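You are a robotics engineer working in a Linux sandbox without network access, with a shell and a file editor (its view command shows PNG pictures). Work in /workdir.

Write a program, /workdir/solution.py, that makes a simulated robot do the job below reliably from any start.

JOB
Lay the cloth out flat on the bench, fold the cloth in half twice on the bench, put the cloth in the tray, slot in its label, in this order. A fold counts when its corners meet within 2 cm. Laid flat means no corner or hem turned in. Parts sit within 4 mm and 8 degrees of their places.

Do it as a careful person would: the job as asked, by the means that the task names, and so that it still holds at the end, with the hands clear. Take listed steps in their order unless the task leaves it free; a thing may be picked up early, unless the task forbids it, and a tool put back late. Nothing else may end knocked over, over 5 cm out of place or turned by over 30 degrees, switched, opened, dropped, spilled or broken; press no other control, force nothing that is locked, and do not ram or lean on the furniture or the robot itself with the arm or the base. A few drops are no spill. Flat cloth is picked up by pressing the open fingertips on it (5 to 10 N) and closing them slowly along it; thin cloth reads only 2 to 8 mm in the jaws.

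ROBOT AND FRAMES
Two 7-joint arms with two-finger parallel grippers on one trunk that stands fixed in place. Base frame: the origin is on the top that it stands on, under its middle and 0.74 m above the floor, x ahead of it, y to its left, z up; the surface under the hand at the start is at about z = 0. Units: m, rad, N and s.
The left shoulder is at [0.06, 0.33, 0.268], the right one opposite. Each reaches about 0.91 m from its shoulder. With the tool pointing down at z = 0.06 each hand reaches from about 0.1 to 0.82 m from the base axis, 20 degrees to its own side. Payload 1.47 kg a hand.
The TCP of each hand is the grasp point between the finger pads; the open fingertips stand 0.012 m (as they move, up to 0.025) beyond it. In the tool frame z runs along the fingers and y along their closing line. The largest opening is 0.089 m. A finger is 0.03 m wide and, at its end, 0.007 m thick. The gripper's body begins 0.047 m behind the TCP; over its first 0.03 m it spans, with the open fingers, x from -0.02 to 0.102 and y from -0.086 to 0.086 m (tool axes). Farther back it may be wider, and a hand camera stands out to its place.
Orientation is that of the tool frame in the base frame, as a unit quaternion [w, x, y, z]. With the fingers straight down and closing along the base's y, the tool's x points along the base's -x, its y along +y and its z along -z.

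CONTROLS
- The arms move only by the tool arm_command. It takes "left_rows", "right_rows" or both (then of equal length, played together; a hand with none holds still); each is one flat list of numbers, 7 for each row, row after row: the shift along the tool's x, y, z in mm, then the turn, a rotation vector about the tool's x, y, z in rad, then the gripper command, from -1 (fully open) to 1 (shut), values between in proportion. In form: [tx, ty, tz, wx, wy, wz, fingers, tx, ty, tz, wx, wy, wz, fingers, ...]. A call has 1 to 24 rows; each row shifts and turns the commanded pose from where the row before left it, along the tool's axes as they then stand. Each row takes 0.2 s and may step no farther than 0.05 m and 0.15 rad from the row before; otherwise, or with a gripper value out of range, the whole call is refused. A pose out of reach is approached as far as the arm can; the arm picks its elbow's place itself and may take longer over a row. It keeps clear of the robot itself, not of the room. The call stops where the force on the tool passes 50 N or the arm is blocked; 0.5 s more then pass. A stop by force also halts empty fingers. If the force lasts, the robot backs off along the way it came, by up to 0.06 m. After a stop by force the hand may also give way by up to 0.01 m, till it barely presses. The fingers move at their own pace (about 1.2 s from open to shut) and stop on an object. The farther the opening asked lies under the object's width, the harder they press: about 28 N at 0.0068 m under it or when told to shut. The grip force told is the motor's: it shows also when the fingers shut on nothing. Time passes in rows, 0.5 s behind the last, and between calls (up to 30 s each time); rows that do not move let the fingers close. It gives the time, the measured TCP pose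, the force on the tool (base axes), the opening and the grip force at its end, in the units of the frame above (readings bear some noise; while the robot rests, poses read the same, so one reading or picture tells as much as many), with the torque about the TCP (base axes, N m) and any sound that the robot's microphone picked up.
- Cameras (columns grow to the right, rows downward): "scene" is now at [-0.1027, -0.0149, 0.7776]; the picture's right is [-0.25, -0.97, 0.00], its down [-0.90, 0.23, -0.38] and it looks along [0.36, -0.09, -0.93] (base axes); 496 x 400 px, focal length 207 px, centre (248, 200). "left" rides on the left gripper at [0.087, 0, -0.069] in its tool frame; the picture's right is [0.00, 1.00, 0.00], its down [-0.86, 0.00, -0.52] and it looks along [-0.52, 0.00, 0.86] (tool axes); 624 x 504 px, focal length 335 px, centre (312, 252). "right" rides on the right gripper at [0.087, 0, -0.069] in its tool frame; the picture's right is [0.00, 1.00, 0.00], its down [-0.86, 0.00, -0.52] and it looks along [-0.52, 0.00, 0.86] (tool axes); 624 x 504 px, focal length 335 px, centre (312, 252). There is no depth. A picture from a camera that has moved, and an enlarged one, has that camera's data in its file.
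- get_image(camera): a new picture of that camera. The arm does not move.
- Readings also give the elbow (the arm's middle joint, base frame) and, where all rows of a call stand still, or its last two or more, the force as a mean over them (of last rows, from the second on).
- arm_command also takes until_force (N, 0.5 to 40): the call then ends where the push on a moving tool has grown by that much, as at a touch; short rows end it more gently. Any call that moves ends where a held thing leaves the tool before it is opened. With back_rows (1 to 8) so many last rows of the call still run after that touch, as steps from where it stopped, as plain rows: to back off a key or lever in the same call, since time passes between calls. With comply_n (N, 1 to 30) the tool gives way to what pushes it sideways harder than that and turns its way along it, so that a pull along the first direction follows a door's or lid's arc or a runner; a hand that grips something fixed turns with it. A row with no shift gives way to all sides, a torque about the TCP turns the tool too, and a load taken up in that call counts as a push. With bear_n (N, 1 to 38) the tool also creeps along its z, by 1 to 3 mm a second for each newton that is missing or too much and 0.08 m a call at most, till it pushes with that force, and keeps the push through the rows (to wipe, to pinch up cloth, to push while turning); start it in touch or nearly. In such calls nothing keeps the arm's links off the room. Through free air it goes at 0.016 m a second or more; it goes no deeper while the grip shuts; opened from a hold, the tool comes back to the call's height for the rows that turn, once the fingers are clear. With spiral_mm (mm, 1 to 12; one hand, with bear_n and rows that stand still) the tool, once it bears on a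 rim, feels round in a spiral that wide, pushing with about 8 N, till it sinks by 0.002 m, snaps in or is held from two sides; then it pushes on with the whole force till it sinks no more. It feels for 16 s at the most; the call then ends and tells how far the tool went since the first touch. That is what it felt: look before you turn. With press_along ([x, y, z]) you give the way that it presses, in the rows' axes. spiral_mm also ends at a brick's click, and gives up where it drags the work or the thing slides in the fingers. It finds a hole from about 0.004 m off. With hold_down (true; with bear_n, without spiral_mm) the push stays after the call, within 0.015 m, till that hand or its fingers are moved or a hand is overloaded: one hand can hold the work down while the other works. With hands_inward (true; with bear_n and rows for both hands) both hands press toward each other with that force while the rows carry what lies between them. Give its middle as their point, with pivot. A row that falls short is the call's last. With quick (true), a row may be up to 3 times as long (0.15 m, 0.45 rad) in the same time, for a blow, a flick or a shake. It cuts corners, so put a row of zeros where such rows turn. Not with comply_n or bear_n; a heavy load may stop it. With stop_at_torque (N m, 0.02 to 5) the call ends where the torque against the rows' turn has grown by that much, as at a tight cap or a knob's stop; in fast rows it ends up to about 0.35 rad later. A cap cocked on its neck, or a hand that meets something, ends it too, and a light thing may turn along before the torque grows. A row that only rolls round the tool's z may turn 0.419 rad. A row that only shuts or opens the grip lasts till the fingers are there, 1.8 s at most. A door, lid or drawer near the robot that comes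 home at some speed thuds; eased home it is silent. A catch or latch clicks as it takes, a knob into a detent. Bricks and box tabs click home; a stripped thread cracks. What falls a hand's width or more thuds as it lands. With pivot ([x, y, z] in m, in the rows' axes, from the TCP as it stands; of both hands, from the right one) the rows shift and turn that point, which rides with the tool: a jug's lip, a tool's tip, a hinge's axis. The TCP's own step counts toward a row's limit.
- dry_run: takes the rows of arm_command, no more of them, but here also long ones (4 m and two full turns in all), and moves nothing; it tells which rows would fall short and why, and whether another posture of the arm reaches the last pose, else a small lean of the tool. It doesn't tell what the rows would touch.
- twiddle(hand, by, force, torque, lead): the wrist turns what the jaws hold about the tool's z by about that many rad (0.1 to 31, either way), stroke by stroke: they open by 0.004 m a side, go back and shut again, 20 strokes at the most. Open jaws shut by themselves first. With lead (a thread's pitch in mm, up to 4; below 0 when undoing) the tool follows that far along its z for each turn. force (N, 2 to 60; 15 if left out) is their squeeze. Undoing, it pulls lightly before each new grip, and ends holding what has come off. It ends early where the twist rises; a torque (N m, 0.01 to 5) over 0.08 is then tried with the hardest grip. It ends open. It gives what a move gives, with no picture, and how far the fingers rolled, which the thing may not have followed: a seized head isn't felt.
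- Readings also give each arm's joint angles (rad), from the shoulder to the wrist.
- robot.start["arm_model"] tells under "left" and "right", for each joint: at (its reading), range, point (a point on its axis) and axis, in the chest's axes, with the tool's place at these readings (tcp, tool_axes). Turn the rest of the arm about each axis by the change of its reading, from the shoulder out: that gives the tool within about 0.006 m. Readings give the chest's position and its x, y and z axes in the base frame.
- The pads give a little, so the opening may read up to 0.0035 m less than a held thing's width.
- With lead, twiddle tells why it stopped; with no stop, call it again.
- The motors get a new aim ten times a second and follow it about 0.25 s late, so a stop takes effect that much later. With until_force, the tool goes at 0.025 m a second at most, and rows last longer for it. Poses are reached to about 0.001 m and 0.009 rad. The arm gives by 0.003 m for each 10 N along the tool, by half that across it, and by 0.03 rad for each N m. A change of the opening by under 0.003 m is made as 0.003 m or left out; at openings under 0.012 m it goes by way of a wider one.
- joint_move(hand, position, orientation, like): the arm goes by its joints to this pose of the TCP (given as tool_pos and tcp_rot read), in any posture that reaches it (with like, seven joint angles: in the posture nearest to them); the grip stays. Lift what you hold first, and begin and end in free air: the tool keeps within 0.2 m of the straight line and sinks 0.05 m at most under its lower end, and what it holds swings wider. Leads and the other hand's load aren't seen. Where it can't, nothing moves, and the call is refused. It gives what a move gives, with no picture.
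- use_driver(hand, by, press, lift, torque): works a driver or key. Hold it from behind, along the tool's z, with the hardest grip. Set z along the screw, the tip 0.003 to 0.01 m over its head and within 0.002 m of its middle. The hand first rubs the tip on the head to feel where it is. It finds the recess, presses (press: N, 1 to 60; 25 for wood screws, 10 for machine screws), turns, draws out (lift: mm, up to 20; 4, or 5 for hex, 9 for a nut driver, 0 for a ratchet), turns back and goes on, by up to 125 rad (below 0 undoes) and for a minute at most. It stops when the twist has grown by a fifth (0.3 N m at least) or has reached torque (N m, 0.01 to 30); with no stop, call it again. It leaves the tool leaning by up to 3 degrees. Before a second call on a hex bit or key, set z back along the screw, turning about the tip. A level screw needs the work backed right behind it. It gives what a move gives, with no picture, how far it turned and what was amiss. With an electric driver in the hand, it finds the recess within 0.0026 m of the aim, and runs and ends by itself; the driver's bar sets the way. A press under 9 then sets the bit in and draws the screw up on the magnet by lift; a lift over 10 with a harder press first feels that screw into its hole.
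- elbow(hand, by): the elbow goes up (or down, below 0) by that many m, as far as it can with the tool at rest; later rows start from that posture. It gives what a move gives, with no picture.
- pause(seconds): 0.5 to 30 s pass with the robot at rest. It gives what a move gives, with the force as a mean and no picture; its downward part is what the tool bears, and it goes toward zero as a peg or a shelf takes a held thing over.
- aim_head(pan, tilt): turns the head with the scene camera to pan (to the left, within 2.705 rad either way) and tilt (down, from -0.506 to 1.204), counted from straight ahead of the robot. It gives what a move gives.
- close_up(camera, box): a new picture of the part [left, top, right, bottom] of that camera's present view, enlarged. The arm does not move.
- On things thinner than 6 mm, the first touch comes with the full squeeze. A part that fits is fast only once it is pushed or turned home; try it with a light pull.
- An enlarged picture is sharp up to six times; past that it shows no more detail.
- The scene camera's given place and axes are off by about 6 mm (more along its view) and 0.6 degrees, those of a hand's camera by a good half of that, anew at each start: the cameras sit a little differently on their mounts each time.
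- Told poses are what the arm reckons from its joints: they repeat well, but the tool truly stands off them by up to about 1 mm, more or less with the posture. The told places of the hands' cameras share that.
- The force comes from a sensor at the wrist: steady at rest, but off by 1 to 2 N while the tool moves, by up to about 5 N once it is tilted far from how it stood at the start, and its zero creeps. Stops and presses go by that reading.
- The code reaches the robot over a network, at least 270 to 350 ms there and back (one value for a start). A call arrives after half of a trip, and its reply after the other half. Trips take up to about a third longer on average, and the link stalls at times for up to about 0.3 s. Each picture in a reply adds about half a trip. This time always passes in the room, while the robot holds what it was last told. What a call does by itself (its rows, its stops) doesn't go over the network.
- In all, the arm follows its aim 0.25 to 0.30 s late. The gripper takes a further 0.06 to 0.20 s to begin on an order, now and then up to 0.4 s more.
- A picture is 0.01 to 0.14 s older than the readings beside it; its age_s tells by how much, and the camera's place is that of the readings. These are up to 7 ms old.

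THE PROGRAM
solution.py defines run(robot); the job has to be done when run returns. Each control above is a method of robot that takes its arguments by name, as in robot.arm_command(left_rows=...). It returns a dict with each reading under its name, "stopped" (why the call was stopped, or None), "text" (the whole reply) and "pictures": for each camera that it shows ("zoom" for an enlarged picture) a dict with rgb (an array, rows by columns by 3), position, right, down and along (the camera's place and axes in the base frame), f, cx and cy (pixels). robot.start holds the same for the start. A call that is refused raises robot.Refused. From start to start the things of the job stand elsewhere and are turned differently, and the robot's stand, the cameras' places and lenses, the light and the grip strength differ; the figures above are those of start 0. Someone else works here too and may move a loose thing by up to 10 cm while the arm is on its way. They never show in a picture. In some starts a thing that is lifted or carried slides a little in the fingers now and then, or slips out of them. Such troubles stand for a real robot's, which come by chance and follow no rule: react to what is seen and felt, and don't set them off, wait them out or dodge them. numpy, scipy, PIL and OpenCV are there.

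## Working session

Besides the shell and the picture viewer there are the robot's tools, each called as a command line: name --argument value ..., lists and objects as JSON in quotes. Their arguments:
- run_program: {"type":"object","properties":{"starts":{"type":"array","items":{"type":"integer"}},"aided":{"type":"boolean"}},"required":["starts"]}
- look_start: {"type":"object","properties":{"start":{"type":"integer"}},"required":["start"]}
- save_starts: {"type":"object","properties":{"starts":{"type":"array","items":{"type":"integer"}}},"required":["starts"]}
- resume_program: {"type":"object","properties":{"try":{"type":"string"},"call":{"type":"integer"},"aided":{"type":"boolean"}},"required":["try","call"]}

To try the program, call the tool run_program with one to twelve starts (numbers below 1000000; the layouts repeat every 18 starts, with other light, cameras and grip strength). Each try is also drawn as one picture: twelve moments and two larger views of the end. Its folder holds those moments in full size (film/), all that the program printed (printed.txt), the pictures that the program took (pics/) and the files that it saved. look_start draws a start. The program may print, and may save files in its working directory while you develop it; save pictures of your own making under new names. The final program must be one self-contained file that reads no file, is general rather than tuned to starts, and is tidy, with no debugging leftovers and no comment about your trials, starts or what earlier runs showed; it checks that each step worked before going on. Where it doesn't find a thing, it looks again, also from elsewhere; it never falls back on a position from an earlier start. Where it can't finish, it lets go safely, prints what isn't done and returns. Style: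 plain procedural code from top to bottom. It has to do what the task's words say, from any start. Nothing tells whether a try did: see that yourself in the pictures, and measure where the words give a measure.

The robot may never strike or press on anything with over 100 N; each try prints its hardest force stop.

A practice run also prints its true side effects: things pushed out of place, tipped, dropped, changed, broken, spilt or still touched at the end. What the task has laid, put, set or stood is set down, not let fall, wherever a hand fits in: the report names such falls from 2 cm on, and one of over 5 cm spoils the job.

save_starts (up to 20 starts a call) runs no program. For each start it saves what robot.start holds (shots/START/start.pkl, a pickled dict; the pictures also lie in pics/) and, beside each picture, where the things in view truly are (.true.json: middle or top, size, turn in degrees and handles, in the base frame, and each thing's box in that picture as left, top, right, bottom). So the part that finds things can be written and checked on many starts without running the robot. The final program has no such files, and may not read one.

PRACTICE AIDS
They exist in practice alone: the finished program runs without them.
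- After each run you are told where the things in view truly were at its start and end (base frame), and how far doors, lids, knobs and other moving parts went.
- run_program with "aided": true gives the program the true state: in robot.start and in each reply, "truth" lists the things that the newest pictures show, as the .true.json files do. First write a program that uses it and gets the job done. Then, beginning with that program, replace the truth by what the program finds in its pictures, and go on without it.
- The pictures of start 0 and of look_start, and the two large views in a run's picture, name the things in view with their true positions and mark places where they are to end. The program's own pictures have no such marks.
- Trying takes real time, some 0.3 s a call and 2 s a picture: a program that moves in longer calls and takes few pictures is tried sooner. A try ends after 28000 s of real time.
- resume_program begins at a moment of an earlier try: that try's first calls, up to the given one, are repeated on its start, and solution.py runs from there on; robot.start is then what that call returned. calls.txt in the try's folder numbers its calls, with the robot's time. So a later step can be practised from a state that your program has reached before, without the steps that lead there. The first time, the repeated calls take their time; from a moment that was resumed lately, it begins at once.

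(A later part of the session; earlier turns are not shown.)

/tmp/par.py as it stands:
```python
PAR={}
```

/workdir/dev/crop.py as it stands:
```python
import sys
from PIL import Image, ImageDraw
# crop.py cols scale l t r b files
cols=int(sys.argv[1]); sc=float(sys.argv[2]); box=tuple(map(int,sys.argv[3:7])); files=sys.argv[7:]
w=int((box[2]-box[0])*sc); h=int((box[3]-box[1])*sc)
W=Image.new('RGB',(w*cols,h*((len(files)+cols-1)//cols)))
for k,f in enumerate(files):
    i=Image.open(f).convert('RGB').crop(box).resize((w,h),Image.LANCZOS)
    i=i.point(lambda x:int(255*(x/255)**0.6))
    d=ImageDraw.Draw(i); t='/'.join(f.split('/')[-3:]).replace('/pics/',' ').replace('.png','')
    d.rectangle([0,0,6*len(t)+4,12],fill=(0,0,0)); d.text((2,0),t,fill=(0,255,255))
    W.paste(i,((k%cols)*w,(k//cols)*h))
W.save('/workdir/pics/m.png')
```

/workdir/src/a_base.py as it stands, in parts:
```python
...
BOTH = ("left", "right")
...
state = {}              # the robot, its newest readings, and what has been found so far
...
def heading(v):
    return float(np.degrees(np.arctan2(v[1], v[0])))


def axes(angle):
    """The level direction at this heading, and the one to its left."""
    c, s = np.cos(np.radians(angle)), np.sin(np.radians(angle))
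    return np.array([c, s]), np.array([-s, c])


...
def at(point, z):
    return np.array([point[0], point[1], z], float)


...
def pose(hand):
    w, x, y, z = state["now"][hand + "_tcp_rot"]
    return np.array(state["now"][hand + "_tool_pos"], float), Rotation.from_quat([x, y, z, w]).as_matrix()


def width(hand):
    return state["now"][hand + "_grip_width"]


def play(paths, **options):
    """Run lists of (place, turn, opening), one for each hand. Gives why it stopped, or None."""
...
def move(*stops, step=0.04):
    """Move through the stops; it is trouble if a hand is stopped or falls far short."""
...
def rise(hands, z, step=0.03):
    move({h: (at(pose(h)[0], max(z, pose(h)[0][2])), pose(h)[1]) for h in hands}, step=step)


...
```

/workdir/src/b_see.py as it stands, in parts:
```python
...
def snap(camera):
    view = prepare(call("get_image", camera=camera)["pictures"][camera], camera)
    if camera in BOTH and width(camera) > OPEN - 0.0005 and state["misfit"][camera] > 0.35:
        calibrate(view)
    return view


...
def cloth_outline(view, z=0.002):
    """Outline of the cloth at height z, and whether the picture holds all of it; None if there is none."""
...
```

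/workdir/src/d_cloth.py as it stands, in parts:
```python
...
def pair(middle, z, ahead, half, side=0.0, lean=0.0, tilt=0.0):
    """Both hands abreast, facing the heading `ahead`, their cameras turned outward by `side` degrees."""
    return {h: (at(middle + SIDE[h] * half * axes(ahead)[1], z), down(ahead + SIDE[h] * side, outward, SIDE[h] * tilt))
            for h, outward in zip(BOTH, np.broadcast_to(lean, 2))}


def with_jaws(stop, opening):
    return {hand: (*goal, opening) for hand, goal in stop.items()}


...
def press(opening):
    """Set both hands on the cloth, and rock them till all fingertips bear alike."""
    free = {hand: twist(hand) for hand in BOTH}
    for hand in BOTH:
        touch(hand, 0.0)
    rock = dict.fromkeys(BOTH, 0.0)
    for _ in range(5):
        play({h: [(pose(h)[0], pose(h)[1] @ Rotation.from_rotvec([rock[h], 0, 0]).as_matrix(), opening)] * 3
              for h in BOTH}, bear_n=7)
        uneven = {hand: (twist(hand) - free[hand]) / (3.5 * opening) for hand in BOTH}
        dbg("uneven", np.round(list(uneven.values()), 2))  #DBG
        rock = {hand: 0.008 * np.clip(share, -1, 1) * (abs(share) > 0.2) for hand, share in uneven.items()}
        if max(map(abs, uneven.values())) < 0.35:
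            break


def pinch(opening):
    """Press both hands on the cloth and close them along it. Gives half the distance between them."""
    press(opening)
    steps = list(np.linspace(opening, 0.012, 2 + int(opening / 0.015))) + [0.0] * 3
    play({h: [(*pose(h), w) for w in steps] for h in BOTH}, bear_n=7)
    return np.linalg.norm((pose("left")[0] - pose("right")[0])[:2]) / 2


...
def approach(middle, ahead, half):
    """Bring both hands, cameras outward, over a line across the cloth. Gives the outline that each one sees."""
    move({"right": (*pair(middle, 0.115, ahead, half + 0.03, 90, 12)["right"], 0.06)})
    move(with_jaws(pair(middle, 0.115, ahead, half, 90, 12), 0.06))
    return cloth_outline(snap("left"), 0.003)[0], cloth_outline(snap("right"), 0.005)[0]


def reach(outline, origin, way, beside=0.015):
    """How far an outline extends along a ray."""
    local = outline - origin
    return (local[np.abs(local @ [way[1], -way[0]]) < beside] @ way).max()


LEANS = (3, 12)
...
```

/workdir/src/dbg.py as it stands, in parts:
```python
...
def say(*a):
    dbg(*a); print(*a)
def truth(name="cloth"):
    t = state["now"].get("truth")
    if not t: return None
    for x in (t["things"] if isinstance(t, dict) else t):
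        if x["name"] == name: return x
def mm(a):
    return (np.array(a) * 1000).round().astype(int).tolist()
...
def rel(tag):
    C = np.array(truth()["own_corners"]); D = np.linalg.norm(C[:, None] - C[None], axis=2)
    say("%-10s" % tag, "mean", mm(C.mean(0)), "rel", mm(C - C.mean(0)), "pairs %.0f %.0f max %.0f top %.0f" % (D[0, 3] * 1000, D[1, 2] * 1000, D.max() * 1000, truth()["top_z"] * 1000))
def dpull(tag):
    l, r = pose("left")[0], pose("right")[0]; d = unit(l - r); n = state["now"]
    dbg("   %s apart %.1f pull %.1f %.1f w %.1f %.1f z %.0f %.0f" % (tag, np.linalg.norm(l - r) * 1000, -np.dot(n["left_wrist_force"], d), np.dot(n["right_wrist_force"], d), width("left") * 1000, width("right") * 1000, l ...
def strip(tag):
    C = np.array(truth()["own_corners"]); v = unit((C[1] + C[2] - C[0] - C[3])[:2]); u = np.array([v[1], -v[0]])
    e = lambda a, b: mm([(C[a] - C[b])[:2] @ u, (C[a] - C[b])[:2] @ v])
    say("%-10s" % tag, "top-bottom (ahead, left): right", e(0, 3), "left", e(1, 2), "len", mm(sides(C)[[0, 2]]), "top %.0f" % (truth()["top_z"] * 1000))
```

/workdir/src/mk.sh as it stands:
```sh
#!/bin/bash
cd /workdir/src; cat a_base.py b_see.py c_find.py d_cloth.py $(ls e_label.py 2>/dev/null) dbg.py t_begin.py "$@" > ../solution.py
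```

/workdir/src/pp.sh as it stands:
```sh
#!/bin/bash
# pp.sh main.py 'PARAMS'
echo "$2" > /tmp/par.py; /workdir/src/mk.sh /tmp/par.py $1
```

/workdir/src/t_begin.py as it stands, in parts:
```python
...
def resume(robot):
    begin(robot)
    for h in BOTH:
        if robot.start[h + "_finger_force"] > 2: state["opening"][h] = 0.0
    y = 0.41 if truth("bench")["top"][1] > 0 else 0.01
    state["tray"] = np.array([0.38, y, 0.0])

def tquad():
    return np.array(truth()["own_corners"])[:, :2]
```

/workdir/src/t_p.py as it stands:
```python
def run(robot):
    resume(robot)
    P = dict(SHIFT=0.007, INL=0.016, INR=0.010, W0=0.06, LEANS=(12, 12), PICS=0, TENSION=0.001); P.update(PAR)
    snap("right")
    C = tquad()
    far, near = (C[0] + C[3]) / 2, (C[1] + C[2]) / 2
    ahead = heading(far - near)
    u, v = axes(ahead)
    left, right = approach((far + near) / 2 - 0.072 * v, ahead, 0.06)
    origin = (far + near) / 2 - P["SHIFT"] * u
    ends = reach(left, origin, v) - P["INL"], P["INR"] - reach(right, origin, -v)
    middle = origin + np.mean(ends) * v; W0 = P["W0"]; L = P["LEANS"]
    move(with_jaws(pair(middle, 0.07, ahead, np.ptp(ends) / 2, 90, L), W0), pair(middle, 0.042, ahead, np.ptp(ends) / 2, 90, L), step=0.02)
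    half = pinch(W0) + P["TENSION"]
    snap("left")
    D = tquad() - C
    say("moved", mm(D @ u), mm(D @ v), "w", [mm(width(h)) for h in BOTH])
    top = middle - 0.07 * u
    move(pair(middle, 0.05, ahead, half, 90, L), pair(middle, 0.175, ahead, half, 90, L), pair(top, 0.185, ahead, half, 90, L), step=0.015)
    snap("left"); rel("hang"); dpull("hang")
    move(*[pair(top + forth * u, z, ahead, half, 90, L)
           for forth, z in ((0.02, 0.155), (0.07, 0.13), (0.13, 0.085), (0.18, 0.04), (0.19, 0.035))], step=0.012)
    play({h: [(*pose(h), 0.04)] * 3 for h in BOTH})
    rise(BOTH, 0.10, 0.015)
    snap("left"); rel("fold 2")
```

```bash
cd /workdir; cat > src/t_j.py <<'E'

def run(robot):
    resume(robot)
    P = dict(INL=0.016, INR=0.010, W0=0.06, LEANS=(12, 12), SHIFTS=(0, 3, -3, 6, -6, 9, 12, 15, 0)); P.update(PAR)
    snap("right"); W0 = P["W0"]; L = P["LEANS"]
    for n, shift in enumerate(P["SHIFTS"]):
        C = tquad()
        far, near = (C[0] + C[3]) / 2, (C[1] + C[2]) / 2
        ahead = heading(far - near)
        u, v = axes(ahead)
        move(with_jaws(pair((far + near) / 2 - 0.072 * v, 0.10, ahead, 0.06, 90, 12), W0)) if n else approach((far + near) / 2 - 0.072 * v, ahead, 0.06)
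        left, right = cloth_outline(snap("left"), 0.003)[0], cloth_outline(snap("right"), 0.005)[0]
        origin = (far + near) / 2 - shift / 1000 * u
        ends = reach(left, origin, v) - P["INL"], P["INR"] - reach(right, origin, -v)
        middle = origin + np.mean(ends) * v
        move(with_jaws(pair(middle, 0.07, ahead, np.ptp(ends) / 2, 90, L), W0), pair(middle, 0.042, ahead, np.ptp(ends) / 2, 90, L), step=0.02)
        pinch(W0)
        snap("left")
        D = tquad() - C
        say("shift", shift, "tcp", [mm((pose(h)[0][:2] - (far + near) / 2) @ u) for h in BOTH], "moved", mm(D @ u), mm(D @ v), "w", [mm(width(h)) for h in BOTH])
        play({h: [(*pose(h), w) for w in np.linspace(0.012, W0, 6)] for h in BOTH}, bear_n=7)
        rise(BOTH, 0.06); snap("left"); strip("   reopened")
E
src/pp.sh t_j.py 'PAR={}'
```

```text
(no output)
```

resume_program --try "056_start11" --call 51 --aided true

```text
start 11: the program ran to its end; ended at 383 s after 132 calls; force stops 0; side effects: none; picture: runs/061_start11/film.png
truly, at the start (base frame, m): cloth middle [0.179, -0.651, 0.006], its own corners [[0.299, -0.772, 0.003], [0.332, -0.567, 0.005], [0.042, -0.549, 0.001], [0.033, -0.686, 0.001]], 60% lying open; bench top [0.225, -0.22, 0.0], turned 90.0 degrees; tray top [0.38, 0.01, 0.014], turned 90.0 degrees; label card middle [0.55, -0.03, 0.035], turned 90.0 degrees; tray middle [0.38, 0.01, 0.037], turned 90.0 degrees; fabric project board middle [0.42, 0.01, 0.012], turned 90.0 degrees
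truly, at the end (base frame, m): cloth middle [0.411, -0.258, 0.004], its own corners [[0.552, -0.195, 0.002], [0.282, -0.185, 0.002], [0.29, -0.164, 0.001], [0.552, -0.207, 0.001]], 47% lying open; bench top [0.225, -0.22, 0.0], turned 90.0 degrees; tray top [0.38, 0.01, 0.014], turned 90.0 degrees; label card middle [0.55, -0.03, 0.035], turned 90.0 degrees; fabric project board middle [0.42, 0.01, 0.012], turned 90.0 degrees; tray middle [0.38, 0.01, 0.037], turned 90.0 degrees
shift 0 tcp [2, 1] moved [-24, 27, 25, -23] [-3, -12, -5, -5] w [4, 3]
   reopened top-bottom (ahead, left): right [11, -2] left [-9, -2] len [287, 288] top 14
shift 3 tcp [0, -2] moved [-23, 29, 30, -22] [-2, 0, 4, -3] w [4, 4]
   reopened top-bottom (ahead, left): right [12, 1] left [-12, -2] len [282, 284] top 14
shift -3 tcp [6, 5] moved [-21, 33, 34, -22] [-7, 2, 3, -8] w [4, 3]
   reopened top-bottom (ahead, left): right [12, 0] left [-13, 1] len [278, 278] top 15
shift 6 tcp [-3, -5] moved [-25, 24, 27, -25] [0, -8, -1, -1] w [3, 4]
   reopened top-bottom (ahead, left): right [12, 0] left [-18, 5] len [282, 277] top 16
shift -6 tcp [7, 7] moved [-22, 26, 26, -23] [-4, -3, -3, -4] w [4, 3]
   reopened top-bottom (ahead, left): right [12, 0] left [-19, 5] len [279, 274] top 17
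shift 9 tcp [-6, -8] moved [-25, 37, 37, -25] [1, 1, 2, 1] w [4, 3]
   reopened top-bottom (ahead, left): right [12, 0] left [-20, 5] len [269, 265] top 18
shift 12 tcp [-9, -11] moved [-24, 26, 28, -24] [2, -2, 0, 1] w [4, 3]
   reopened top-bottom (ahead, left): right [12, 0] left [-21, 7] len [267, 261] top 20
shift 15 tcp [-14, -13] moved [-24, 28, 30, -24] [-2, 0, 1, -2] w [4, 3]
   reopened top-bottom (ahead, left): right [13, 1] left [-22, 8] len [270, 264] top 21
shift 0 tcp [3, 2] moved [-17, 20, 15, -18] [-7, -10, -10, -6] w [9, 4]
   reopened top-bottom (ahead, left): right [12, 1] left [-22, 6] len [270, 266] top 22
```

resume_program --try "056_start7" --call 50 --aided true

```text
start 7: the program ran to its end; ended at 374 s after 126 calls; force stops 0; side effects: none; picture: runs/062_start7/film.png
truly, at the start (base frame, m): cloth middle [0.292, -0.7, 0.006], its own corners [[0.433, -0.796, 0.003], [0.425, -0.588, 0.005], [0.137, -0.628, 0.001], [0.157, -0.765, 0.001]], 59% lying open; bench top [0.225, -0.22, 0.0], turned 90.0 degrees; tray top [0.38, 0.01, 0.014], turned 90.0 degrees; label card middle [0.55, -0.03, 0.035], turned 90.0 degrees; tray middle [0.38, 0.01, 0.037], turned 90.0 degrees; fabric project board middle [0.42, 0.01, 0.012], turned 90.0 degrees
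truly, at the end (base frame, m): cloth middle [0.416, -0.259, 0.004], its own corners [[0.556, -0.193, 0.001], [0.281, -0.197, 0.002], [0.282, -0.178, 0.001], [0.553, -0.207, 0.001]], 47% lying open; bench top [0.225, -0.22, 0.0], turned 90.0 degrees; tray top [0.38, 0.01, 0.014], turned 90.0 degrees; label card middle [0.55, -0.03, 0.035], turned 90.0 degrees; fabric project board middle [0.42, 0.01, 0.012], turned 90.0 degrees; tray middle [0.38, 0.01, 0.037], turned 90.0 degrees
shift 0 tcp [1, 1] moved [-24, 25, 25, -25] [-5, -6, -1, -5] w [3, 3]
   reopened top-bottom (ahead, left): right [11, -5] left [-9, -3] len [288, 286] top 15
shift 3 tcp [-2, 0] moved [-25, 20, 21, -25] [4, -7, -5, 4] w [4, 8]
   reopened top-bottom (ahead, left): right [12, -6] left [-10, -2] len [290, 286] top 18
shift -3 tcp [5, 6] moved [-18, 26, 26, -18] [-3, -2, -2, -2] w [4, 9]
   reopened top-bottom (ahead, left): right [11, -6] left [-10, -2] len [292, 288] top 22
shift 6 tcp [-2, -4] moved [-26, 28, 28, -24] [2, -2, 1, 0] w [3, 8]
   reopened top-bottom (ahead, left): right [13, -4] left [-13, -2] len [286, 284] top 23
shift -6 tcp [7, 8] moved [-16, 29, 29, -18] [-8, -5, -5, -6] w [4, 3]
   reopened top-bottom (ahead, left): right [12, -5] left [-12, -1] len [290, 287] top 23
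shift 9 tcp [-7, -6] moved [-21, 24, 24, -22] [-5, -6, -6, -4] w [8, 3]
   reopened top-bottom (ahead, left): right [12, -5] left [-12, 0] len [286, 282] top 25
shift 12 tcp [-10, -11] moved [-22, 24, 26, -22] [-4, -5, 1, -4] w [4, 3]
   reopened top-bottom (ahead, left): right [11, -5] left [-18, 2] len [283, 277] top 27
shift 15 tcp [-13, -14] moved [-23, 23, 28, -22] [-4, -2, 3, -4] w [4, 3]
   reopened top-bottom (ahead, left): right [12, -4] left [-23, 6] len [282, 272] top 27
shift 0 tcp [1, 2] moved [-20, 33, 25, -18] [-4, 2, -3, -6] w [3, 4]
   reopened top-bottom (ahead, left): right [14, -2] left [-19, 0] len [275, 273] top 25
```

```bash
cd /workdir; sed -i 's/play({h: \[(\*pose(h), 0.04)\] \* 3 for h in BOTH})/play({h: [(pose(h)[0] + at(u, 0) * 0.008 * k, pose(h)[1], 0.012 * k) for k in (1, 2, 3, 4, 5)] for h in BOTH})/' src/t_p.py; src/pp.sh t_p.py 'PAR=dict(W0=0.085)'
```

```text
(no output)
```

resume_program --try "056_start7" --call 50 --aided true

```text
start 7: the program ran to its end; ended at 150 s after 18 calls; force stops 0; side effects: none; picture: runs/063_start7/film.png
truly, at the start (base frame, m): cloth middle [0.292, -0.7, 0.006], its own corners [[0.433, -0.796, 0.003], [0.425, -0.588, 0.005], [0.137, -0.628, 0.001], [0.157, -0.765, 0.001]], 59% lying open; bench top [0.225, -0.22, 0.0], turned 90.0 degrees; tray top [0.38, 0.01, 0.014], turned 90.0 degrees; label card middle [0.55, -0.03, 0.035], turned 90.0 degrees; tray middle [0.38, 0.01, 0.037], turned 90.0 degrees; fabric project board middle [0.42, 0.01, 0.012], turned 90.0 degrees
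truly, at the end (base frame, m): cloth middle [0.494, -0.254, 0.004], its own corners [[0.426, -0.178, 0.001], [0.437, -0.182, 0.004], [0.431, -0.173, 0.003], [0.423, -0.187, 0.001]], 25% lying open; bench top [0.225, -0.22, 0.0], turned 90.0 degrees; tray top [0.38, 0.01, 0.014], turned 90.0 degrees; label card middle [0.55, -0.03, 0.035], turned 90.0 degrees; fabric project board middle [0.42, 0.01, 0.012], turned 90.0 degrees; tray middle [0.38, 0.01, 0.037], turned 90.0 degrees
moved [-34, 41, 41, -34] [-11, -8, -5, -11] w [4, 3]
hang       mean [330, -180, 48] rel [[3, -2, -12], [-2, 1, 14], [-3, 8, 3], [2, -7, -6]] pairs 7 13 max 26 top 193
fold 2     mean [429, -180, 2] rel [[-3, 2, -1], [8, -2, 2], [2, 7, 1], [-6, -7, -1]] pairs 9 11 max 16 top 20
```

resume_program --try "056_start11" --call 51 --aided true

```text
start 11: the program ran to its end; ended at 148 s after 19 calls; force stops 0; side effects: none; picture: runs/064_start11/film.png
truly, at the start (base frame, m): cloth middle [0.179, -0.651, 0.006], its own corners [[0.299, -0.772, 0.003], [0.332, -0.567, 0.005], [0.042, -0.549, 0.001], [0.033, -0.686, 0.001]], 60% lying open; bench top [0.225, -0.22, 0.0], turned 90.0 degrees; tray top [0.38, 0.01, 0.014], turned 90.0 degrees; label card middle [0.55, -0.03, 0.035], turned 90.0 degrees; tray middle [0.38, 0.01, 0.037], turned 90.0 degrees; fabric project board middle [0.42, 0.01, 0.012], turned 90.0 degrees
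truly, at the end (base frame, m): cloth middle [0.491, -0.259, 0.004], its own corners [[0.419, -0.18, 0.001], [0.42, -0.197, 0.005], [0.429, -0.185, 0.004], [0.414, -0.199, 0.003]], 26% lying open; bench top [0.225, -0.22, 0.0], turned 90.0 degrees; tray top [0.38, 0.01, 0.014], turned 90.0 degrees; label card middle [0.55, -0.03, 0.035], turned 90.0 degrees; fabric project board middle [0.42, 0.01, 0.012], turned 90.0 degrees; tray middle [0.38, 0.01, 0.037], turned 90.0 degrees
moved [-37, 34, 38, -36] [1, -6, -5, 0] w [3, 8]
hang       mean [323, -177, 45] rel [[8, 6, -11], [-10, -7, 9], [-4, 9, 13], [6, -9, -12]] pairs 15 18 max 32 top 190
fold 2     mean [420, -190, 3] rel [[-2, 10, -2], [-1, -7, 2], [9, 5, 1], [-7, -9, 0]] pairs 20 15 max 21 top 23
```

resume_program --try "056_start3" --call 47 --aided true

```text
start 3: the program ran to its end; ended at 137 s after 17 calls; force stops 0; side effects: none; picture: runs/065_start3/film.png
truly, at the start (base frame, m): cloth middle [0.294, -0.287, 0.006], its own corners [[0.414, -0.409, 0.003], [0.447, -0.204, 0.005], [0.156, -0.186, 0.001], [0.148, -0.324, 0.001]], 60% lying open; bench top [0.225, 0.18, 0.0], turned 90.0 degrees; tray top [0.38, 0.41, 0.014], turned 90.0 degrees; label card middle [0.55, 0.37, 0.035], turned 90.0 degrees; tray middle [0.38, 0.41, 0.037], turned 90.0 degrees; fabric project board middle [0.42, 0.41, 0.012], turned 90.0 degrees
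truly, at the end (base frame, m): cloth middle [0.483, 0.056, 0.004], its own corners [[0.427, 0.142, 0.001], [0.406, 0.109, 0.003], [0.402, 0.121, 0.002], [0.423, 0.135, 0.003]], 27% lying open; bench top [0.225, 0.18, 0.0], turned 90.0 degrees; tray top [0.38, 0.41, 0.014], turned 90.0 degrees; label card middle [0.55, 0.37, 0.035], turned 90.0 degrees; fabric project board middle [0.42, 0.41, 0.012], turned 90.0 degrees; tray middle [0.38, 0.41, 0.037], turned 90.0 degrees
moved [-33, 33, 39, -32] [-6, -8, 4, -5] w [10, 8]
hang       mean [328, 126, 34] rel [[7, 15, 5], [-7, -15, 0], [-6, -9, -10], [5, 10, 4]] pairs 5 12 max 33 top 183
fold 2     mean [414, 127, 2] rel [[13, 15, -1], [-8, -18, 1], [-12, -6, 0], [9, 8, 1]] pairs 8 13 max 39 top 21
```

```bash
cd /workdir; python3 dev/crop.py 6 1.2 190 100 434 504 $(for r in $(ls -d runs/* | tail -3); do ls $r/pics/*left.png | tail -3; done) $(ls runs/060_start3/pics/*left.png | tail -3)
```

```text
(no output)
```

View /workdir/pics/m.png

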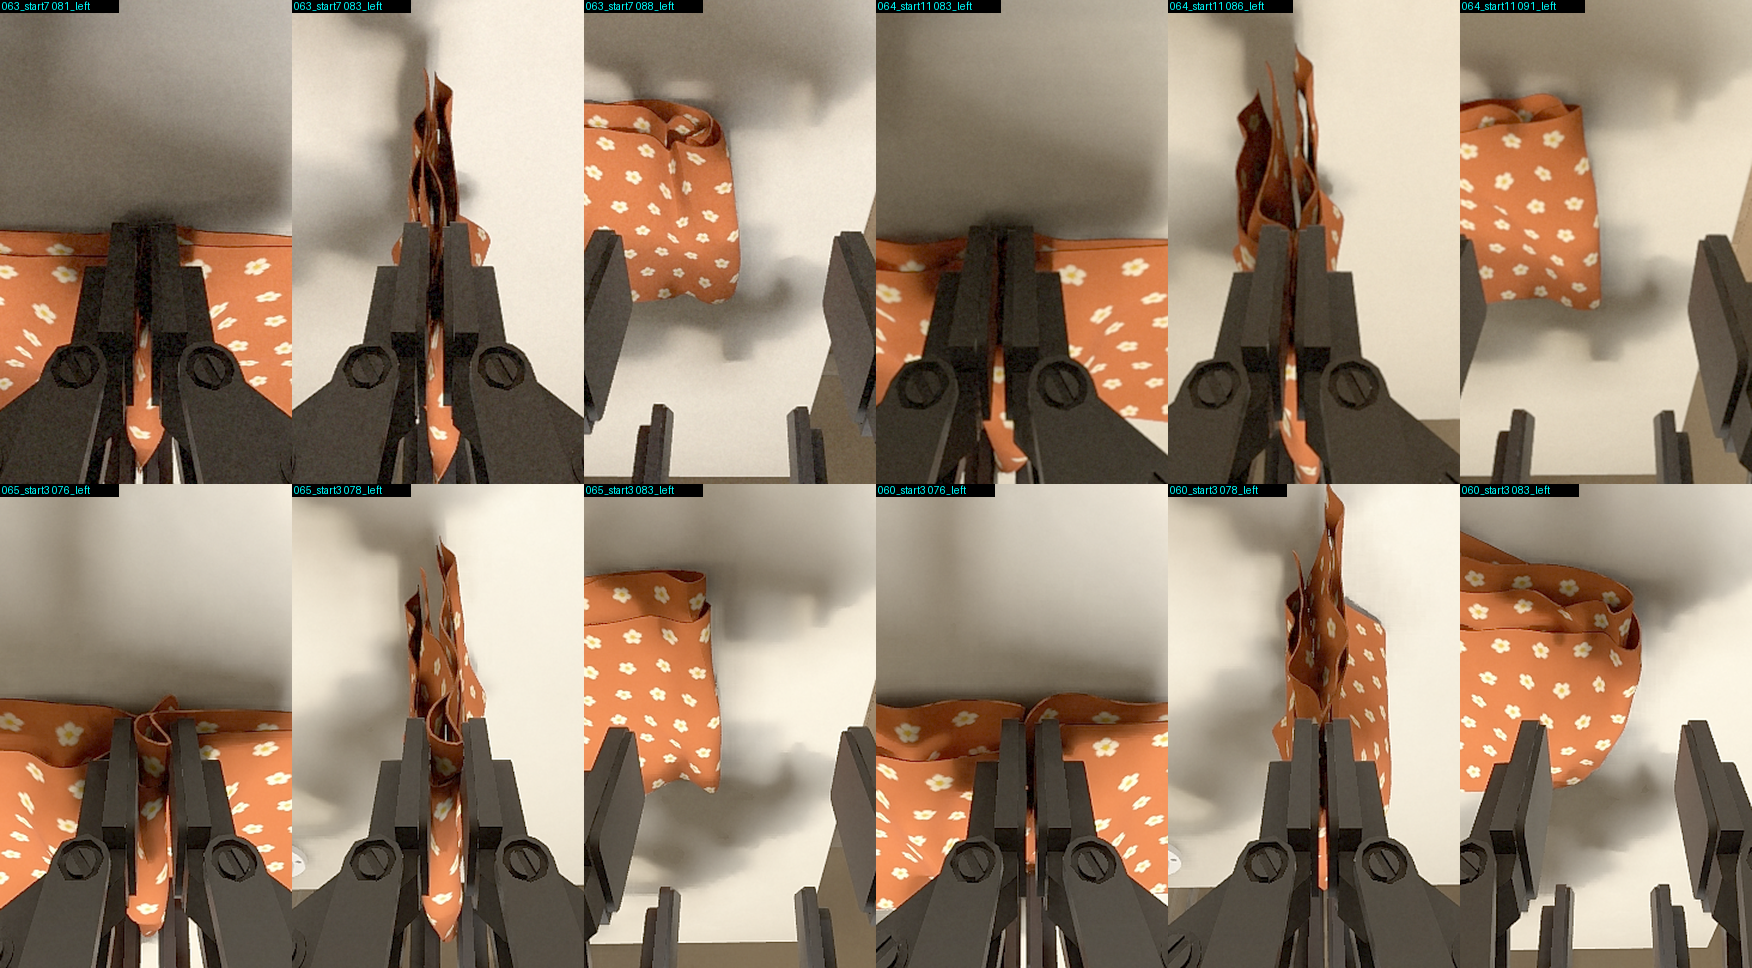

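```bash
cd /workdir; src/pp.sh t_p.py 'PAR=dict(W0=0.06, INL=-0.005, INR=0.018, LEANS=(-2, 12), SHIFT=0.005)'
```

```text
(no output)
```

resume_program --try "056_start7" --call 50 --aided true

```text
start 7: the program ran to its end; ended at 150 s after 19 calls; force stops 0; side effects: none; picture: runs/066_start7/film.png
truly, at the start (base frame, m): cloth middle [0.292, -0.7, 0.006], its own corners [[0.433, -0.796, 0.003], [0.425, -0.588, 0.005], [0.137, -0.628, 0.001], [0.157, -0.765, 0.001]], 59% lying open; bench top [0.225, -0.22, 0.0], turned 90.0 degrees; tray top [0.38, 0.01, 0.014], turned 90.0 degrees; label card middle [0.55, -0.03, 0.035], turned 90.0 degrees; tray middle [0.38, 0.01, 0.037], turned 90.0 degrees; fabric project board middle [0.42, 0.01, 0.012], turned 90.0 degrees
truly, at the end (base frame, m): cloth middle [0.482, -0.258, 0.005], its own corners [[0.406, -0.186, 0.001], [0.403, -0.211, 0.003], [0.418, -0.185, 0.004], [0.418, -0.185, 0.003]], 26% lying open; bench top [0.225, -0.22, 0.0], turned 90.0 degrees; tray top [0.38, 0.01, 0.014], turned 90.0 degrees; label card middle [0.55, -0.03, 0.035], turned 90.0 degrees; fabric project board middle [0.42, 0.01, 0.012], turned 90.0 degrees; tray middle [0.38, 0.01, 0.037], turned 90.0 degrees
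moved [-24, 27, 29, -24] [-8, -7, -8, -8] w [2, 4]
hang       mean [336, -191, 33] rel [[11, 5, -11], [-15, -20, -1], [-4, 7, 9], [7, 9, 2]] pairs 14 31 max 37 top 183
fold 2     mean [411, -192, 3] rel [[-5, 6, -2], [-8, -19, 0], [7, 7, 1], [7, 7, 0]] pairs 12 30 max 30 top 24
```

resume_program --try "056_start11" --call 51 --aided true

```text
start 11: the program ran to its end; ended at 152 s after 20 calls; force stops 0; side effects: none; picture: runs/067_start11/film.png
truly, at the start (base frame, m): cloth middle [0.179, -0.651, 0.006], its own corners [[0.299, -0.772, 0.003], [0.332, -0.567, 0.005], [0.042, -0.549, 0.001], [0.033, -0.686, 0.001]], 60% lying open; bench top [0.225, -0.22, 0.0], turned 90.0 degrees; tray top [0.38, 0.01, 0.014], turned 90.0 degrees; label card middle [0.55, -0.03, 0.035], turned 90.0 degrees; tray middle [0.38, 0.01, 0.037], turned 90.0 degrees; fabric project board middle [0.42, 0.01, 0.012], turned 90.0 degrees
truly, at the end (base frame, m): cloth middle [0.477, -0.26, 0.004], its own corners [[0.41, -0.18, 0.001], [0.403, -0.208, 0.004], [0.413, -0.186, 0.005], [0.409, -0.184, 0.002]], 26% lying open; bench top [0.225, -0.22, 0.0], turned 90.0 degrees; tray top [0.38, 0.01, 0.014], turned 90.0 degrees; label card middle [0.55, -0.03, 0.035], turned 90.0 degrees; fabric project board middle [0.42, 0.01, 0.012], turned 90.0 degrees; tray middle [0.38, 0.01, 0.037], turned 90.0 degrees
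moved [-28, 26, 27, -26] [-5, -8, -8, -6] w [2, 3]
hang       mean [334, -188, 33] rel [[15, 8, -6], [-11, -21, 2], [-8, 5, 6], [3, 10, -1]] pairs 14 26 max 40 top 183
fold 2     mean [409, -190, 3] rel [[1, 10, -2], [-6, -18, 1], [4, 4, 2], [0, 6, -1]] pairs 4 24 max 29 top 20
```

resume_program --try "056_start3" --call 47 --aided true

```text
start 3: the program ran to its end; ended at 140 s after 18 calls; force stops 0; side effects: none; picture: runs/068_start3/film.png
truly, at the start (base frame, m): cloth middle [0.294, -0.287, 0.006], its own corners [[0.414, -0.409, 0.003], [0.447, -0.204, 0.005], [0.156, -0.186, 0.001], [0.148, -0.324, 0.001]], 60% lying open; bench top [0.225, 0.18, 0.0], turned 90.0 degrees; tray top [0.38, 0.41, 0.014], turned 90.0 degrees; label card middle [0.55, 0.37, 0.035], turned 90.0 degrees; tray middle [0.38, 0.41, 0.037], turned 90.0 degrees; fabric project board middle [0.42, 0.41, 0.012], turned 90.0 degrees
truly, at the end (base frame, m): cloth middle [0.481, 0.053, 0.004], its own corners [[0.418, 0.132, 0.001], [0.411, 0.11, 0.004], [0.408, 0.124, 0.004], [0.418, 0.132, 0.002]], 27% lying open; bench top [0.225, 0.18, 0.0], turned 90.0 degrees; tray top [0.38, 0.41, 0.014], turned 90.0 degrees; label card middle [0.55, 0.37, 0.035], turned 90.0 degrees; fabric project board middle [0.42, 0.41, 0.012], turned 90.0 degrees; tray middle [0.38, 0.41, 0.037], turned 90.0 degrees
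moved [-27, 21, 17, -26] [-4, -12, -10, -4] w [2, 4]
hang       mean [342, 130, 34] rel [[11, 7, -1], [-7, -14, 3], [-7, -1, -4], [4, 9, 2]] pairs 8 16 max 28 top 178
fold 2     mean [414, 124, 3] rel [[4, 8, -2], [-3, -14, 1], [-6, -1, 1], [4, 8, -1]] pairs 1 14 max 23 top 18
```

```bash
cd /workdir; python3 dev/crop.py 5 1.0 140 100 484 460 $(for r in $(ls -d runs/* | tail -3); do ls $r/pics/*left.png | tail -3; done)
```

```text
(no output)
```

View /workdir/pics/m.png

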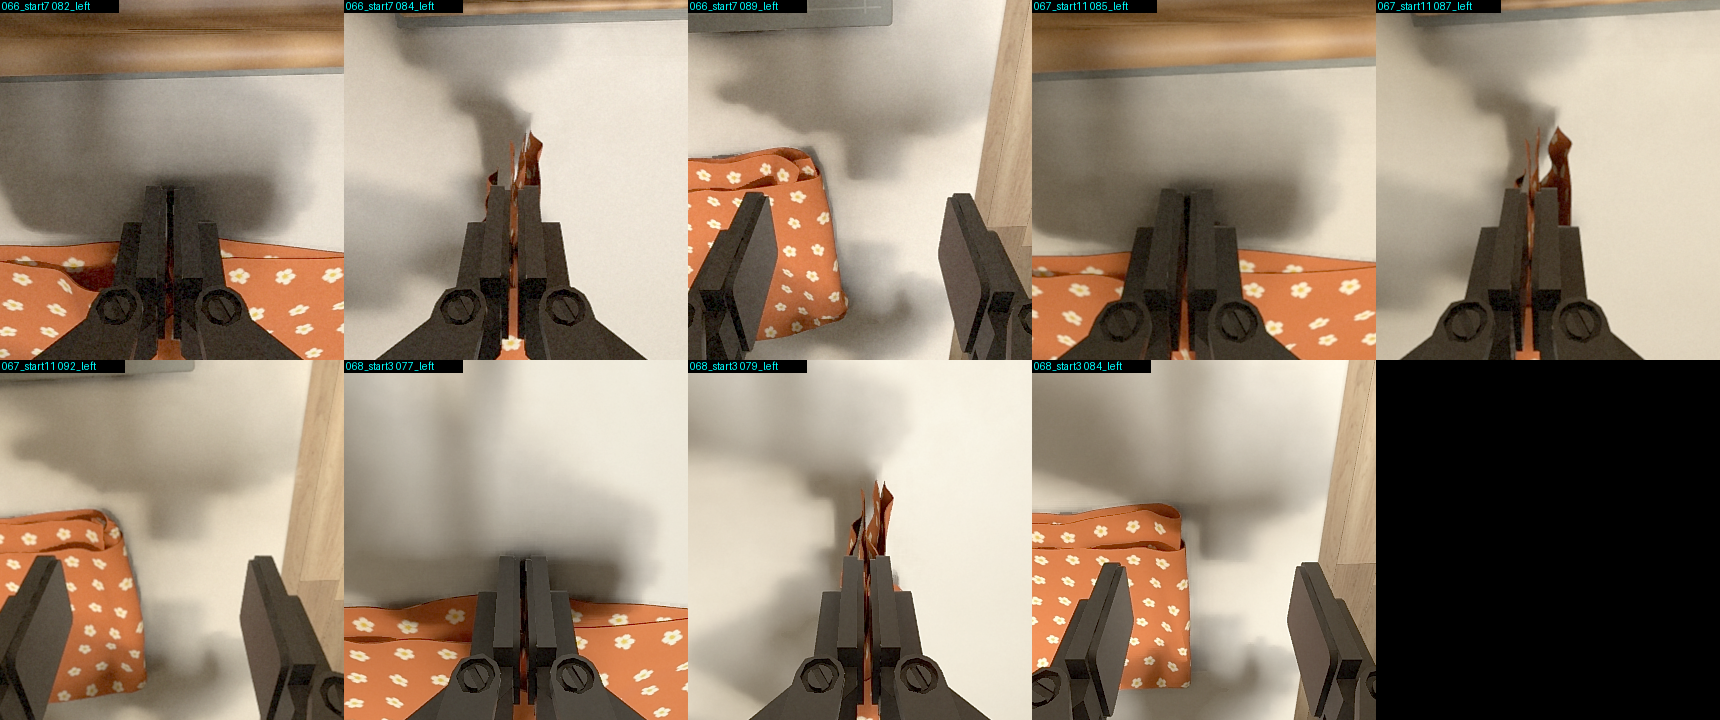

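```bash
cd /workdir; python3 - <<'E'
s=open('src/t_p.py').read()
a=s.index("    move(*[pair(top + forth")
s=s[:a]+'''    T = P.get("TILT", 25)
    move(*[pair(top + forth * u, z, ahead, half, 90, L, T * share)
           for forth, z, share in ((0.02, 0.155, 0), (0.07, 0.13, 0.3), (0.13, 0.08, 0.7), (0.175, 0.036, 1), (0.205, 0.033, 1))], step=0.012)
    snap("left"); rel("laid"); dpull("laid")
    play({h: [(*pose(h), 0.02)] * 3 for h in BOTH})
    move({h: (pose(h)[0] + at(u * 0.02, 0.03), pose(h)[1]) for h in BOTH}, {h: (pose(h)[0] + at(u * 0.02, 0.07), pose(h)[1]) for h in BOTH}, step=0.012)
    snap("left"); rel("fold 2")
'''
open('src/t_p.py','w').write(s)
E
src/pp.sh t_p.py 'PAR=dict(W0=0.06, INL=0.018, INR=0.016, LEANS=(12, 12), SHIFT=0.001)'
```

```text
(no output)
```

resume_program --try "056_start7" --call 50 --aided true

```text
start 7: the program crashed; ended at 147 s after 18 calls; force stops 0; side effects: cover cotton is still touched; picture: runs/069_start7/film.png
truly, at the start (base frame, m): cloth middle [0.292, -0.7, 0.006], its own corners [[0.433, -0.796, 0.003], [0.425, -0.588, 0.005], [0.137, -0.628, 0.001], [0.157, -0.765, 0.001]], 59% lying open; bench top [0.225, -0.22, 0.0], turned 90.0 degrees; tray top [0.38, 0.01, 0.014], turned 90.0 degrees; label card middle [0.55, -0.03, 0.035], turned 90.0 degrees; tray middle [0.38, 0.01, 0.037], turned 90.0 degrees; fabric project board middle [0.42, 0.01, 0.012], turned 90.0 degrees
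truly, at the end (base frame, m): cloth middle [0.45, -0.256, 0.009], its own corners [[0.398, -0.168, 0.001], [0.379, -0.202, 0.003], [0.375, -0.19, 0.001], [0.389, -0.186, 0.001]], 23% lying open; bench top [0.225, -0.22, 0.0], turned 90.0 degrees; tray top [0.38, 0.01, 0.014], turned 90.0 degrees; label card middle [0.55, -0.03, 0.035], turned 90.0 degrees; fabric project board middle [0.42, 0.01, 0.012], turned 90.0 degrees; tray middle [0.38, 0.01, 0.037], turned 90.0 degrees
moved [-26, 23, 23, -24] [-4, -21, -12, -5] w [4, 4]
hang       mean [338, -188, 35] rel [[8, 19, 5], [-7, -17, 1], [-7, -3, -5], [7, 2, 0]] pairs 18 15 max 39 top 181
Traceback (most recent call last):
  File "solution.py", line 651, in run
    move(*[pair(top + forth * u, z, ahead, half, 90, L, T * share)
    ~~~~^^^^^^^^^^^^^^^^^^^^^^^^^^^^^^^^^^^^^^^^^^^^^^^^^^^^^^^^^^
  File "solution.py", line 122, in move
    raise Trouble("the %s hand did not get there (%s)" % (hand, stopped or "out of reach"))
<run_path>.Trouble: the left hand did not get there (out of reach)
```

resume_program --try "056_start11" --call 51 --aided true

```text
start 11: the program crashed; ended at 146 s after 16 calls; force stops 0; side effects: cover cotton is still touched; picture: runs/070_start11/film.png
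truly, at the start (base frame, m): cloth middle [0.179, -0.651, 0.006], its own corners [[0.299, -0.772, 0.003], [0.332, -0.567, 0.005], [0.042, -0.549, 0.001], [0.033, -0.686, 0.001]], 60% lying open; bench top [0.225, -0.22, 0.0], turned 90.0 degrees; tray top [0.38, 0.01, 0.014], turned 90.0 degrees; label card middle [0.55, -0.03, 0.035], turned 90.0 degrees; tray middle [0.38, 0.01, 0.037], turned 90.0 degrees; fabric project board middle [0.42, 0.01, 0.012], turned 90.0 degrees
truly, at the end (base frame, m): cloth middle [0.448, -0.259, 0.008], its own corners [[0.396, -0.175, 0.001], [0.378, -0.194, 0.003], [0.373, -0.191, 0.001], [0.383, -0.192, 0.001]], 23% lying open; bench top [0.225, -0.22, 0.0], turned 90.0 degrees; tray top [0.38, 0.01, 0.014], turned 90.0 degrees; label card middle [0.55, -0.03, 0.035], turned 90.0 degrees; fabric project board middle [0.42, 0.01, 0.012], turned 90.0 degrees; tray middle [0.38, 0.01, 0.037], turned 90.0 degrees
moved [-27, 25, 23, -26] [-2, -9, -7, -3] w [4, 4]
hang       mean [335, -186, 32] rel [[4, 9, 3], [-3, -4, 4], [-3, -2, -5], [1, -4, -1]] pairs 13 9 max 15 top 178
Traceback (most recent call last):
  File "solution.py", line 651, in run
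    move(*[pair(top + forth * u, z, ahead, half, 90, L, T * share)
    ~~~~^^^^^^^^^^^^^^^^^^^^^^^^^^^^^^^^^^^^^^^^^^^^^^^^^^^^^^^^^^
  File "solution.py", line 122, in move
    raise Trouble("the %s hand did not get there (%s)" % (hand, stopped or "out of reach"))
<run_path>.Trouble: the left hand did not get there (out of reach)
```

resume_program --try "056_start3" --call 47 --aided true

```text
start 3: the program ran to its end; ended at 142 s after 20 calls; force stops 0; side effects: none; picture: runs/071_start3/film.png
truly, at the start (base frame, m): cloth middle [0.294, -0.287, 0.006], its own corners [[0.414, -0.409, 0.003], [0.447, -0.204, 0.005], [0.156, -0.186, 0.001], [0.148, -0.324, 0.001]], 60% lying open; bench top [0.225, 0.18, 0.0], turned 90.0 degrees; tray top [0.38, 0.41, 0.014], turned 90.0 degrees; label card middle [0.55, 0.37, 0.035], turned 90.0 degrees; tray middle [0.38, 0.41, 0.037], turned 90.0 degrees; fabric project board middle [0.42, 0.41, 0.012], turned 90.0 degrees
truly, at the end (base frame, m): cloth middle [0.486, 0.052, 0.004], its own corners [[0.423, 0.13, 0.001], [0.417, 0.112, 0.004], [0.412, 0.12, 0.003], [0.418, 0.125, 0.001]], 27% lying open; bench top [0.225, 0.18, 0.0], turned 90.0 degrees; tray top [0.38, 0.41, 0.014], turned 90.0 degrees; label card middle [0.55, 0.37, 0.035], turned 90.0 degrees; fabric project board middle [0.42, 0.41, 0.012], turned 90.0 degrees; tray middle [0.38, 0.41, 0.037], turned 90.0 degrees
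moved [-25, 31, 28, -23] [-11, -9, -4, -10] w [4, 2]
hang       mean [332, 123, 35] rel [[3, 9, 1], [-1, -13, 2], [-2, -2, -4], [0, 5, 0]] pairs 5 13 max 22 top 180
laid       mean [418, 120, 3] rel [[5, 10, -2], [0, -10, 1], [-6, -3, 1], [0, 4, -1]] pairs 8 10 max 21 top 32
fold 2     mean [418, 122, 2] rel [[6, 8, -1], [-1, -10, 2], [-6, -2, 1], [1, 3, -1]] pairs 7 9 max 19 top 19
```

resume_program --try "056_start21" --call 49 --aided true

```text
start 21: the program ran to its end; ended at 148 s after 22 calls; force stops 0; side effects: none; picture: runs/072_start21/film.png
truly, at the start (base frame, m): cloth middle [0.294, -0.287, 0.006], its own corners [[0.414, -0.409, 0.003], [0.447, -0.204, 0.005], [0.157, -0.186, 0.001], [0.149, -0.324, 0.001]], 60% lying open; bench top [0.225, 0.18, 0.0], turned 90.0 degrees; tray top [0.38, 0.41, 0.014], turned 90.0 degrees; label card middle [0.55, 0.37, 0.035], turned 90.0 degrees; tray middle [0.38, 0.41, 0.037], turned 90.0 degrees; fabric project board middle [0.42, 0.41, 0.012], turned 90.0 degrees
truly, at the end (base frame, m): cloth middle [0.483, 0.059, 0.004], its own corners [[0.423, 0.142, 0.001], [0.413, 0.125, 0.004], [0.408, 0.132, 0.003], [0.414, 0.123, 0.001]], 27% lying open; bench top [0.225, 0.18, 0.0], turned 90.0 degrees; tray top [0.38, 0.41, 0.014], turned 90.0 degrees; label card middle [0.55, 0.37, 0.035], turned 90.0 degrees; fabric project board middle [0.42, 0.41, 0.012], turned 90.0 degrees; tray middle [0.38, 0.41, 0.037], turned 90.0 degrees
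moved [-25, 26, 24, -25] [-1, -6, -2, -2] w [4, 4]
hang       mean [333, 129, 34] rel [[7, 12, 4], [-6, -6, 1], [-7, 0, -5], [5, -5, 0]] pairs 18 9 max 22 top 182
laid       mean [414, 130, 2] rel [[8, 11, -1], [-1, -6, 2], [-6, 2, 1], [0, -8, -1]] pairs 21 9 max 21 top 34
fold 2     mean [414, 130, 2] rel [[9, 11, -1], [-2, -6, 2], [-7, 2, 1], [-1, -8, -1]] pairs 21 9 max 21 top 21
```

```bash
cd /workdir; python3 - <<'E'
s=open('src/d_cloth.py').read()
s=s.replace("for h in BOTH}, bear_n=7)","for h in BOTH}, bear_n=state.get('F', 7))").replace("(3.5 * opening)","(state.get('F', 7) / 2 * opening)")
open('src/d_cloth.py','w').write(s)
s=open('src/t_p.py').read()
s=s.replace('''    T = P.get("TILT", 25)''','''    C = np.array(truth()["own_corners"]); say("lat", mm((C[:, :2] - C[:, :2].mean(0)) @ v), "z", mm(C[:, 2] - C[:, 2].mean()), "pull %.1f %.1f" % (-np.dot(state["now"]["left_wrist_force"][:2], v), np.dot(state["now"]["right_wrist_force"][:2], v)))
    if not P.get("LAY"): return
    T = P.get("TILT", 12)''').replace('snap("left"); rel("hang"); dpull("hang")','snap("left")').replace('    snap("right")\n','    snap("right"); state["F"] = P.get("F", 7)\n')
open('src/t_p.py','w').write(s)
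E
src/pp.sh t_p.py 'PAR=dict(W0=0.06, INL=0.022, INR=0.016, LEANS=(4, 12), SHIFT=0.001, F=16, TENSION=-0.001)'
```

```text
(no output)
```

resume_program --try "056_start21" --call 49 --aided true

```text
start 21: the program crashed; ended at 151 s after 13 calls; force stops 0; side effects: cover cotton is still touched; picture: runs/073_start21/film.png
truly, at the start (base frame, m): cloth middle [0.294, -0.287, 0.006], its own corners [[0.414, -0.409, 0.003], [0.447, -0.204, 0.005], [0.157, -0.186, 0.001], [0.149, -0.324, 0.001]], 60% lying open; bench top [0.225, 0.18, 0.0], turned 90.0 degrees; tray top [0.38, 0.41, 0.014], turned 90.0 degrees; label card middle [0.55, 0.37, 0.035], turned 90.0 degrees; tray middle [0.38, 0.41, 0.037], turned 90.0 degrees; fabric project board middle [0.42, 0.41, 0.012], turned 90.0 degrees
truly, at the end (base frame, m): cloth middle [0.406, 0.061, 0.015], its own corners [[0.512, 0.14, 0.001], [0.31, 0.141, 0.002], [0.302, 0.139, 0.002], [0.511, 0.126, 0.001]], 38% lying open; bench top [0.225, 0.18, 0.0], turned 90.0 degrees; tray top [0.38, 0.41, 0.014], turned 90.0 degrees; label card middle [0.55, 0.37, 0.035], turned 90.0 degrees; tray middle [0.38, 0.41, 0.037], turned 90.0 degrees; fabric project board middle [0.42, 0.41, 0.012], turned 90.0 degrees
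moved [-23, 35, 30, -22] [-7, -7, -12, -7] w [3, 55]
Traceback (most recent call last):
  File "solution.py", line 648, in run
    move(pair(middle, 0.05, ahead, half, 90, L), pair(middle, 0.175, ahead, half, 90, L), pair(top, 0.185, ahead, half, 90, L), step=0.015)
    ~~~~^^^^^^^^^^^^^^^^^^^^^^^^^^^^^^^^^^^^^^^^^^^^^^^^^^^^^^^^^^^^^^^^^^^^^^^^^^^^^^^^^^^^^^^^^^^^^^^^^^^^^^^^^^^^^^^^^^^^^^^^^^^^^^^^^^^
  File "solution.py", line 122, in move
    raise Trouble("the %s hand did not get there (%s)" % (hand, stopped or "out of reach"))
<run_path>.Trouble: the left hand did not get there (stopped in row 5 (right hand): the held thing left the tool; the commanded pose is now the measured one)
```

resume_program --try "056_start7" --call 50 --aided true

```text
start 7: the program ran to its end; ended at 142 s after 13 calls; force stops 0; side effects: cover cotton is still touched; picture: runs/074_start7/film.png
truly, at the start (base frame, m): cloth middle [0.292, -0.7, 0.006], its own corners [[0.433, -0.796, 0.003], [0.425, -0.588, 0.005], [0.137, -0.628, 0.001], [0.157, -0.765, 0.001]], 59% lying open; bench top [0.225, -0.22, 0.0], turned 90.0 degrees; tray top [0.38, 0.01, 0.014], turned 90.0 degrees; label card middle [0.55, -0.03, 0.035], turned 90.0 degrees; tray middle [0.38, 0.01, 0.037], turned 90.0 degrees; fabric project board middle [0.42, 0.01, 0.012], turned 90.0 degrees
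truly, at the end (base frame, m): cloth middle [0.335, -0.249, 0.101], its own corners [[0.349, -0.177, 0.027], [0.334, -0.197, 0.026], [0.334, -0.191, 0.021], [0.343, -0.188, 0.027]], 8% lying open; bench top [0.225, -0.22, 0.0], turned 90.0 degrees; tray top [0.38, 0.01, 0.014], turned 90.0 degrees; label card middle [0.55, -0.03, 0.035], turned 90.0 degrees; tray middle [0.38, 0.01, 0.037], turned 90.0 degrees; fabric project board middle [0.42, 0.01, 0.012], turned 90.0 degrees
moved [-23, 28, 28, -22] [-6, -18, -12, -7] w [4, 3]
lat [11, -9, -4, 1] z [2, 1, -4, 2] pull -0.1 -0.1
```

resume_program --try "056_start11" --call 51 --aided true

```text
start 11: the program ran to its end; ended at 151 s after 13 calls; force stops 0; side effects: cover cotton is still touched; picture: runs/075_start11/film.png
truly, at the start (base frame, m): cloth middle [0.179, -0.651, 0.006], its own corners [[0.299, -0.772, 0.003], [0.332, -0.567, 0.005], [0.042, -0.549, 0.001], [0.033, -0.686, 0.001]], 60% lying open; bench top [0.225, -0.22, 0.0], turned 90.0 degrees; tray top [0.38, 0.01, 0.014], turned 90.0 degrees; label card middle [0.55, -0.03, 0.035], turned 90.0 degrees; tray middle [0.38, 0.01, 0.037], turned 90.0 degrees; fabric project board middle [0.42, 0.01, 0.012], turned 90.0 degrees
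truly, at the end (base frame, m): cloth middle [0.337, -0.255, 0.098], its own corners [[0.353, -0.188, 0.026], [0.334, -0.198, 0.027], [0.334, -0.197, 0.018], [0.345, -0.194, 0.022]], 8% lying open; bench top [0.225, -0.22, 0.0], turned 90.0 degrees; tray top [0.38, 0.01, 0.014], turned 90.0 degrees; label card middle [0.55, -0.03, 0.035], turned 90.0 degrees; tray middle [0.38, 0.01, 0.037], turned 90.0 degrees; fabric project board middle [0.42, 0.01, 0.012], turned 90.0 degrees
moved [-25, 32, 31, -23] [2, -5, -6, -1] w [5, 9]
lat [6, -4, -3, 0] z [2, 4, -5, -1] pull -0.5 0.3
```

resume_program --try "056_start3" --call 47 --aided true

```text
start 3: the program ran to its end; ended at 138 s after 13 calls; force stops 0; side effects: cover cotton is still touched; picture: runs/076_start3/film.png
truly, at the start (base frame, m): cloth middle [0.294, -0.287, 0.006], its own corners [[0.414, -0.409, 0.003], [0.447, -0.204, 0.005], [0.156, -0.186, 0.001], [0.148, -0.324, 0.001]], 60% lying open; bench top [0.225, 0.18, 0.0], turned 90.0 degrees; tray top [0.38, 0.41, 0.014], turned 90.0 degrees; label card middle [0.55, 0.37, 0.035], turned 90.0 degrees; tray middle [0.38, 0.41, 0.037], turned 90.0 degrees; fabric project board middle [0.42, 0.41, 0.012], turned 90.0 degrees
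truly, at the end (base frame, m): cloth middle [0.34, 0.061, 0.101], its own corners [[0.353, 0.134, 0.032], [0.337, 0.117, 0.031], [0.334, 0.127, 0.027], [0.349, 0.13, 0.031]], 7% lying open; bench top [0.225, 0.18, 0.0], turned 90.0 degrees; tray top [0.38, 0.41, 0.014], turned 90.0 degrees; label card middle [0.55, 0.37, 0.035], turned 90.0 degrees; tray middle [0.38, 0.41, 0.037], turned 90.0 degrees; fabric project board middle [0.42, 0.41, 0.012], turned 90.0 degrees
moved [-24, 33, 31, -22] [-4, -5, -2, -5] w [3, 7]
lat [8, -11, -1, 4] z [2, 1, -2, 1] pull 0.5 0.2
```

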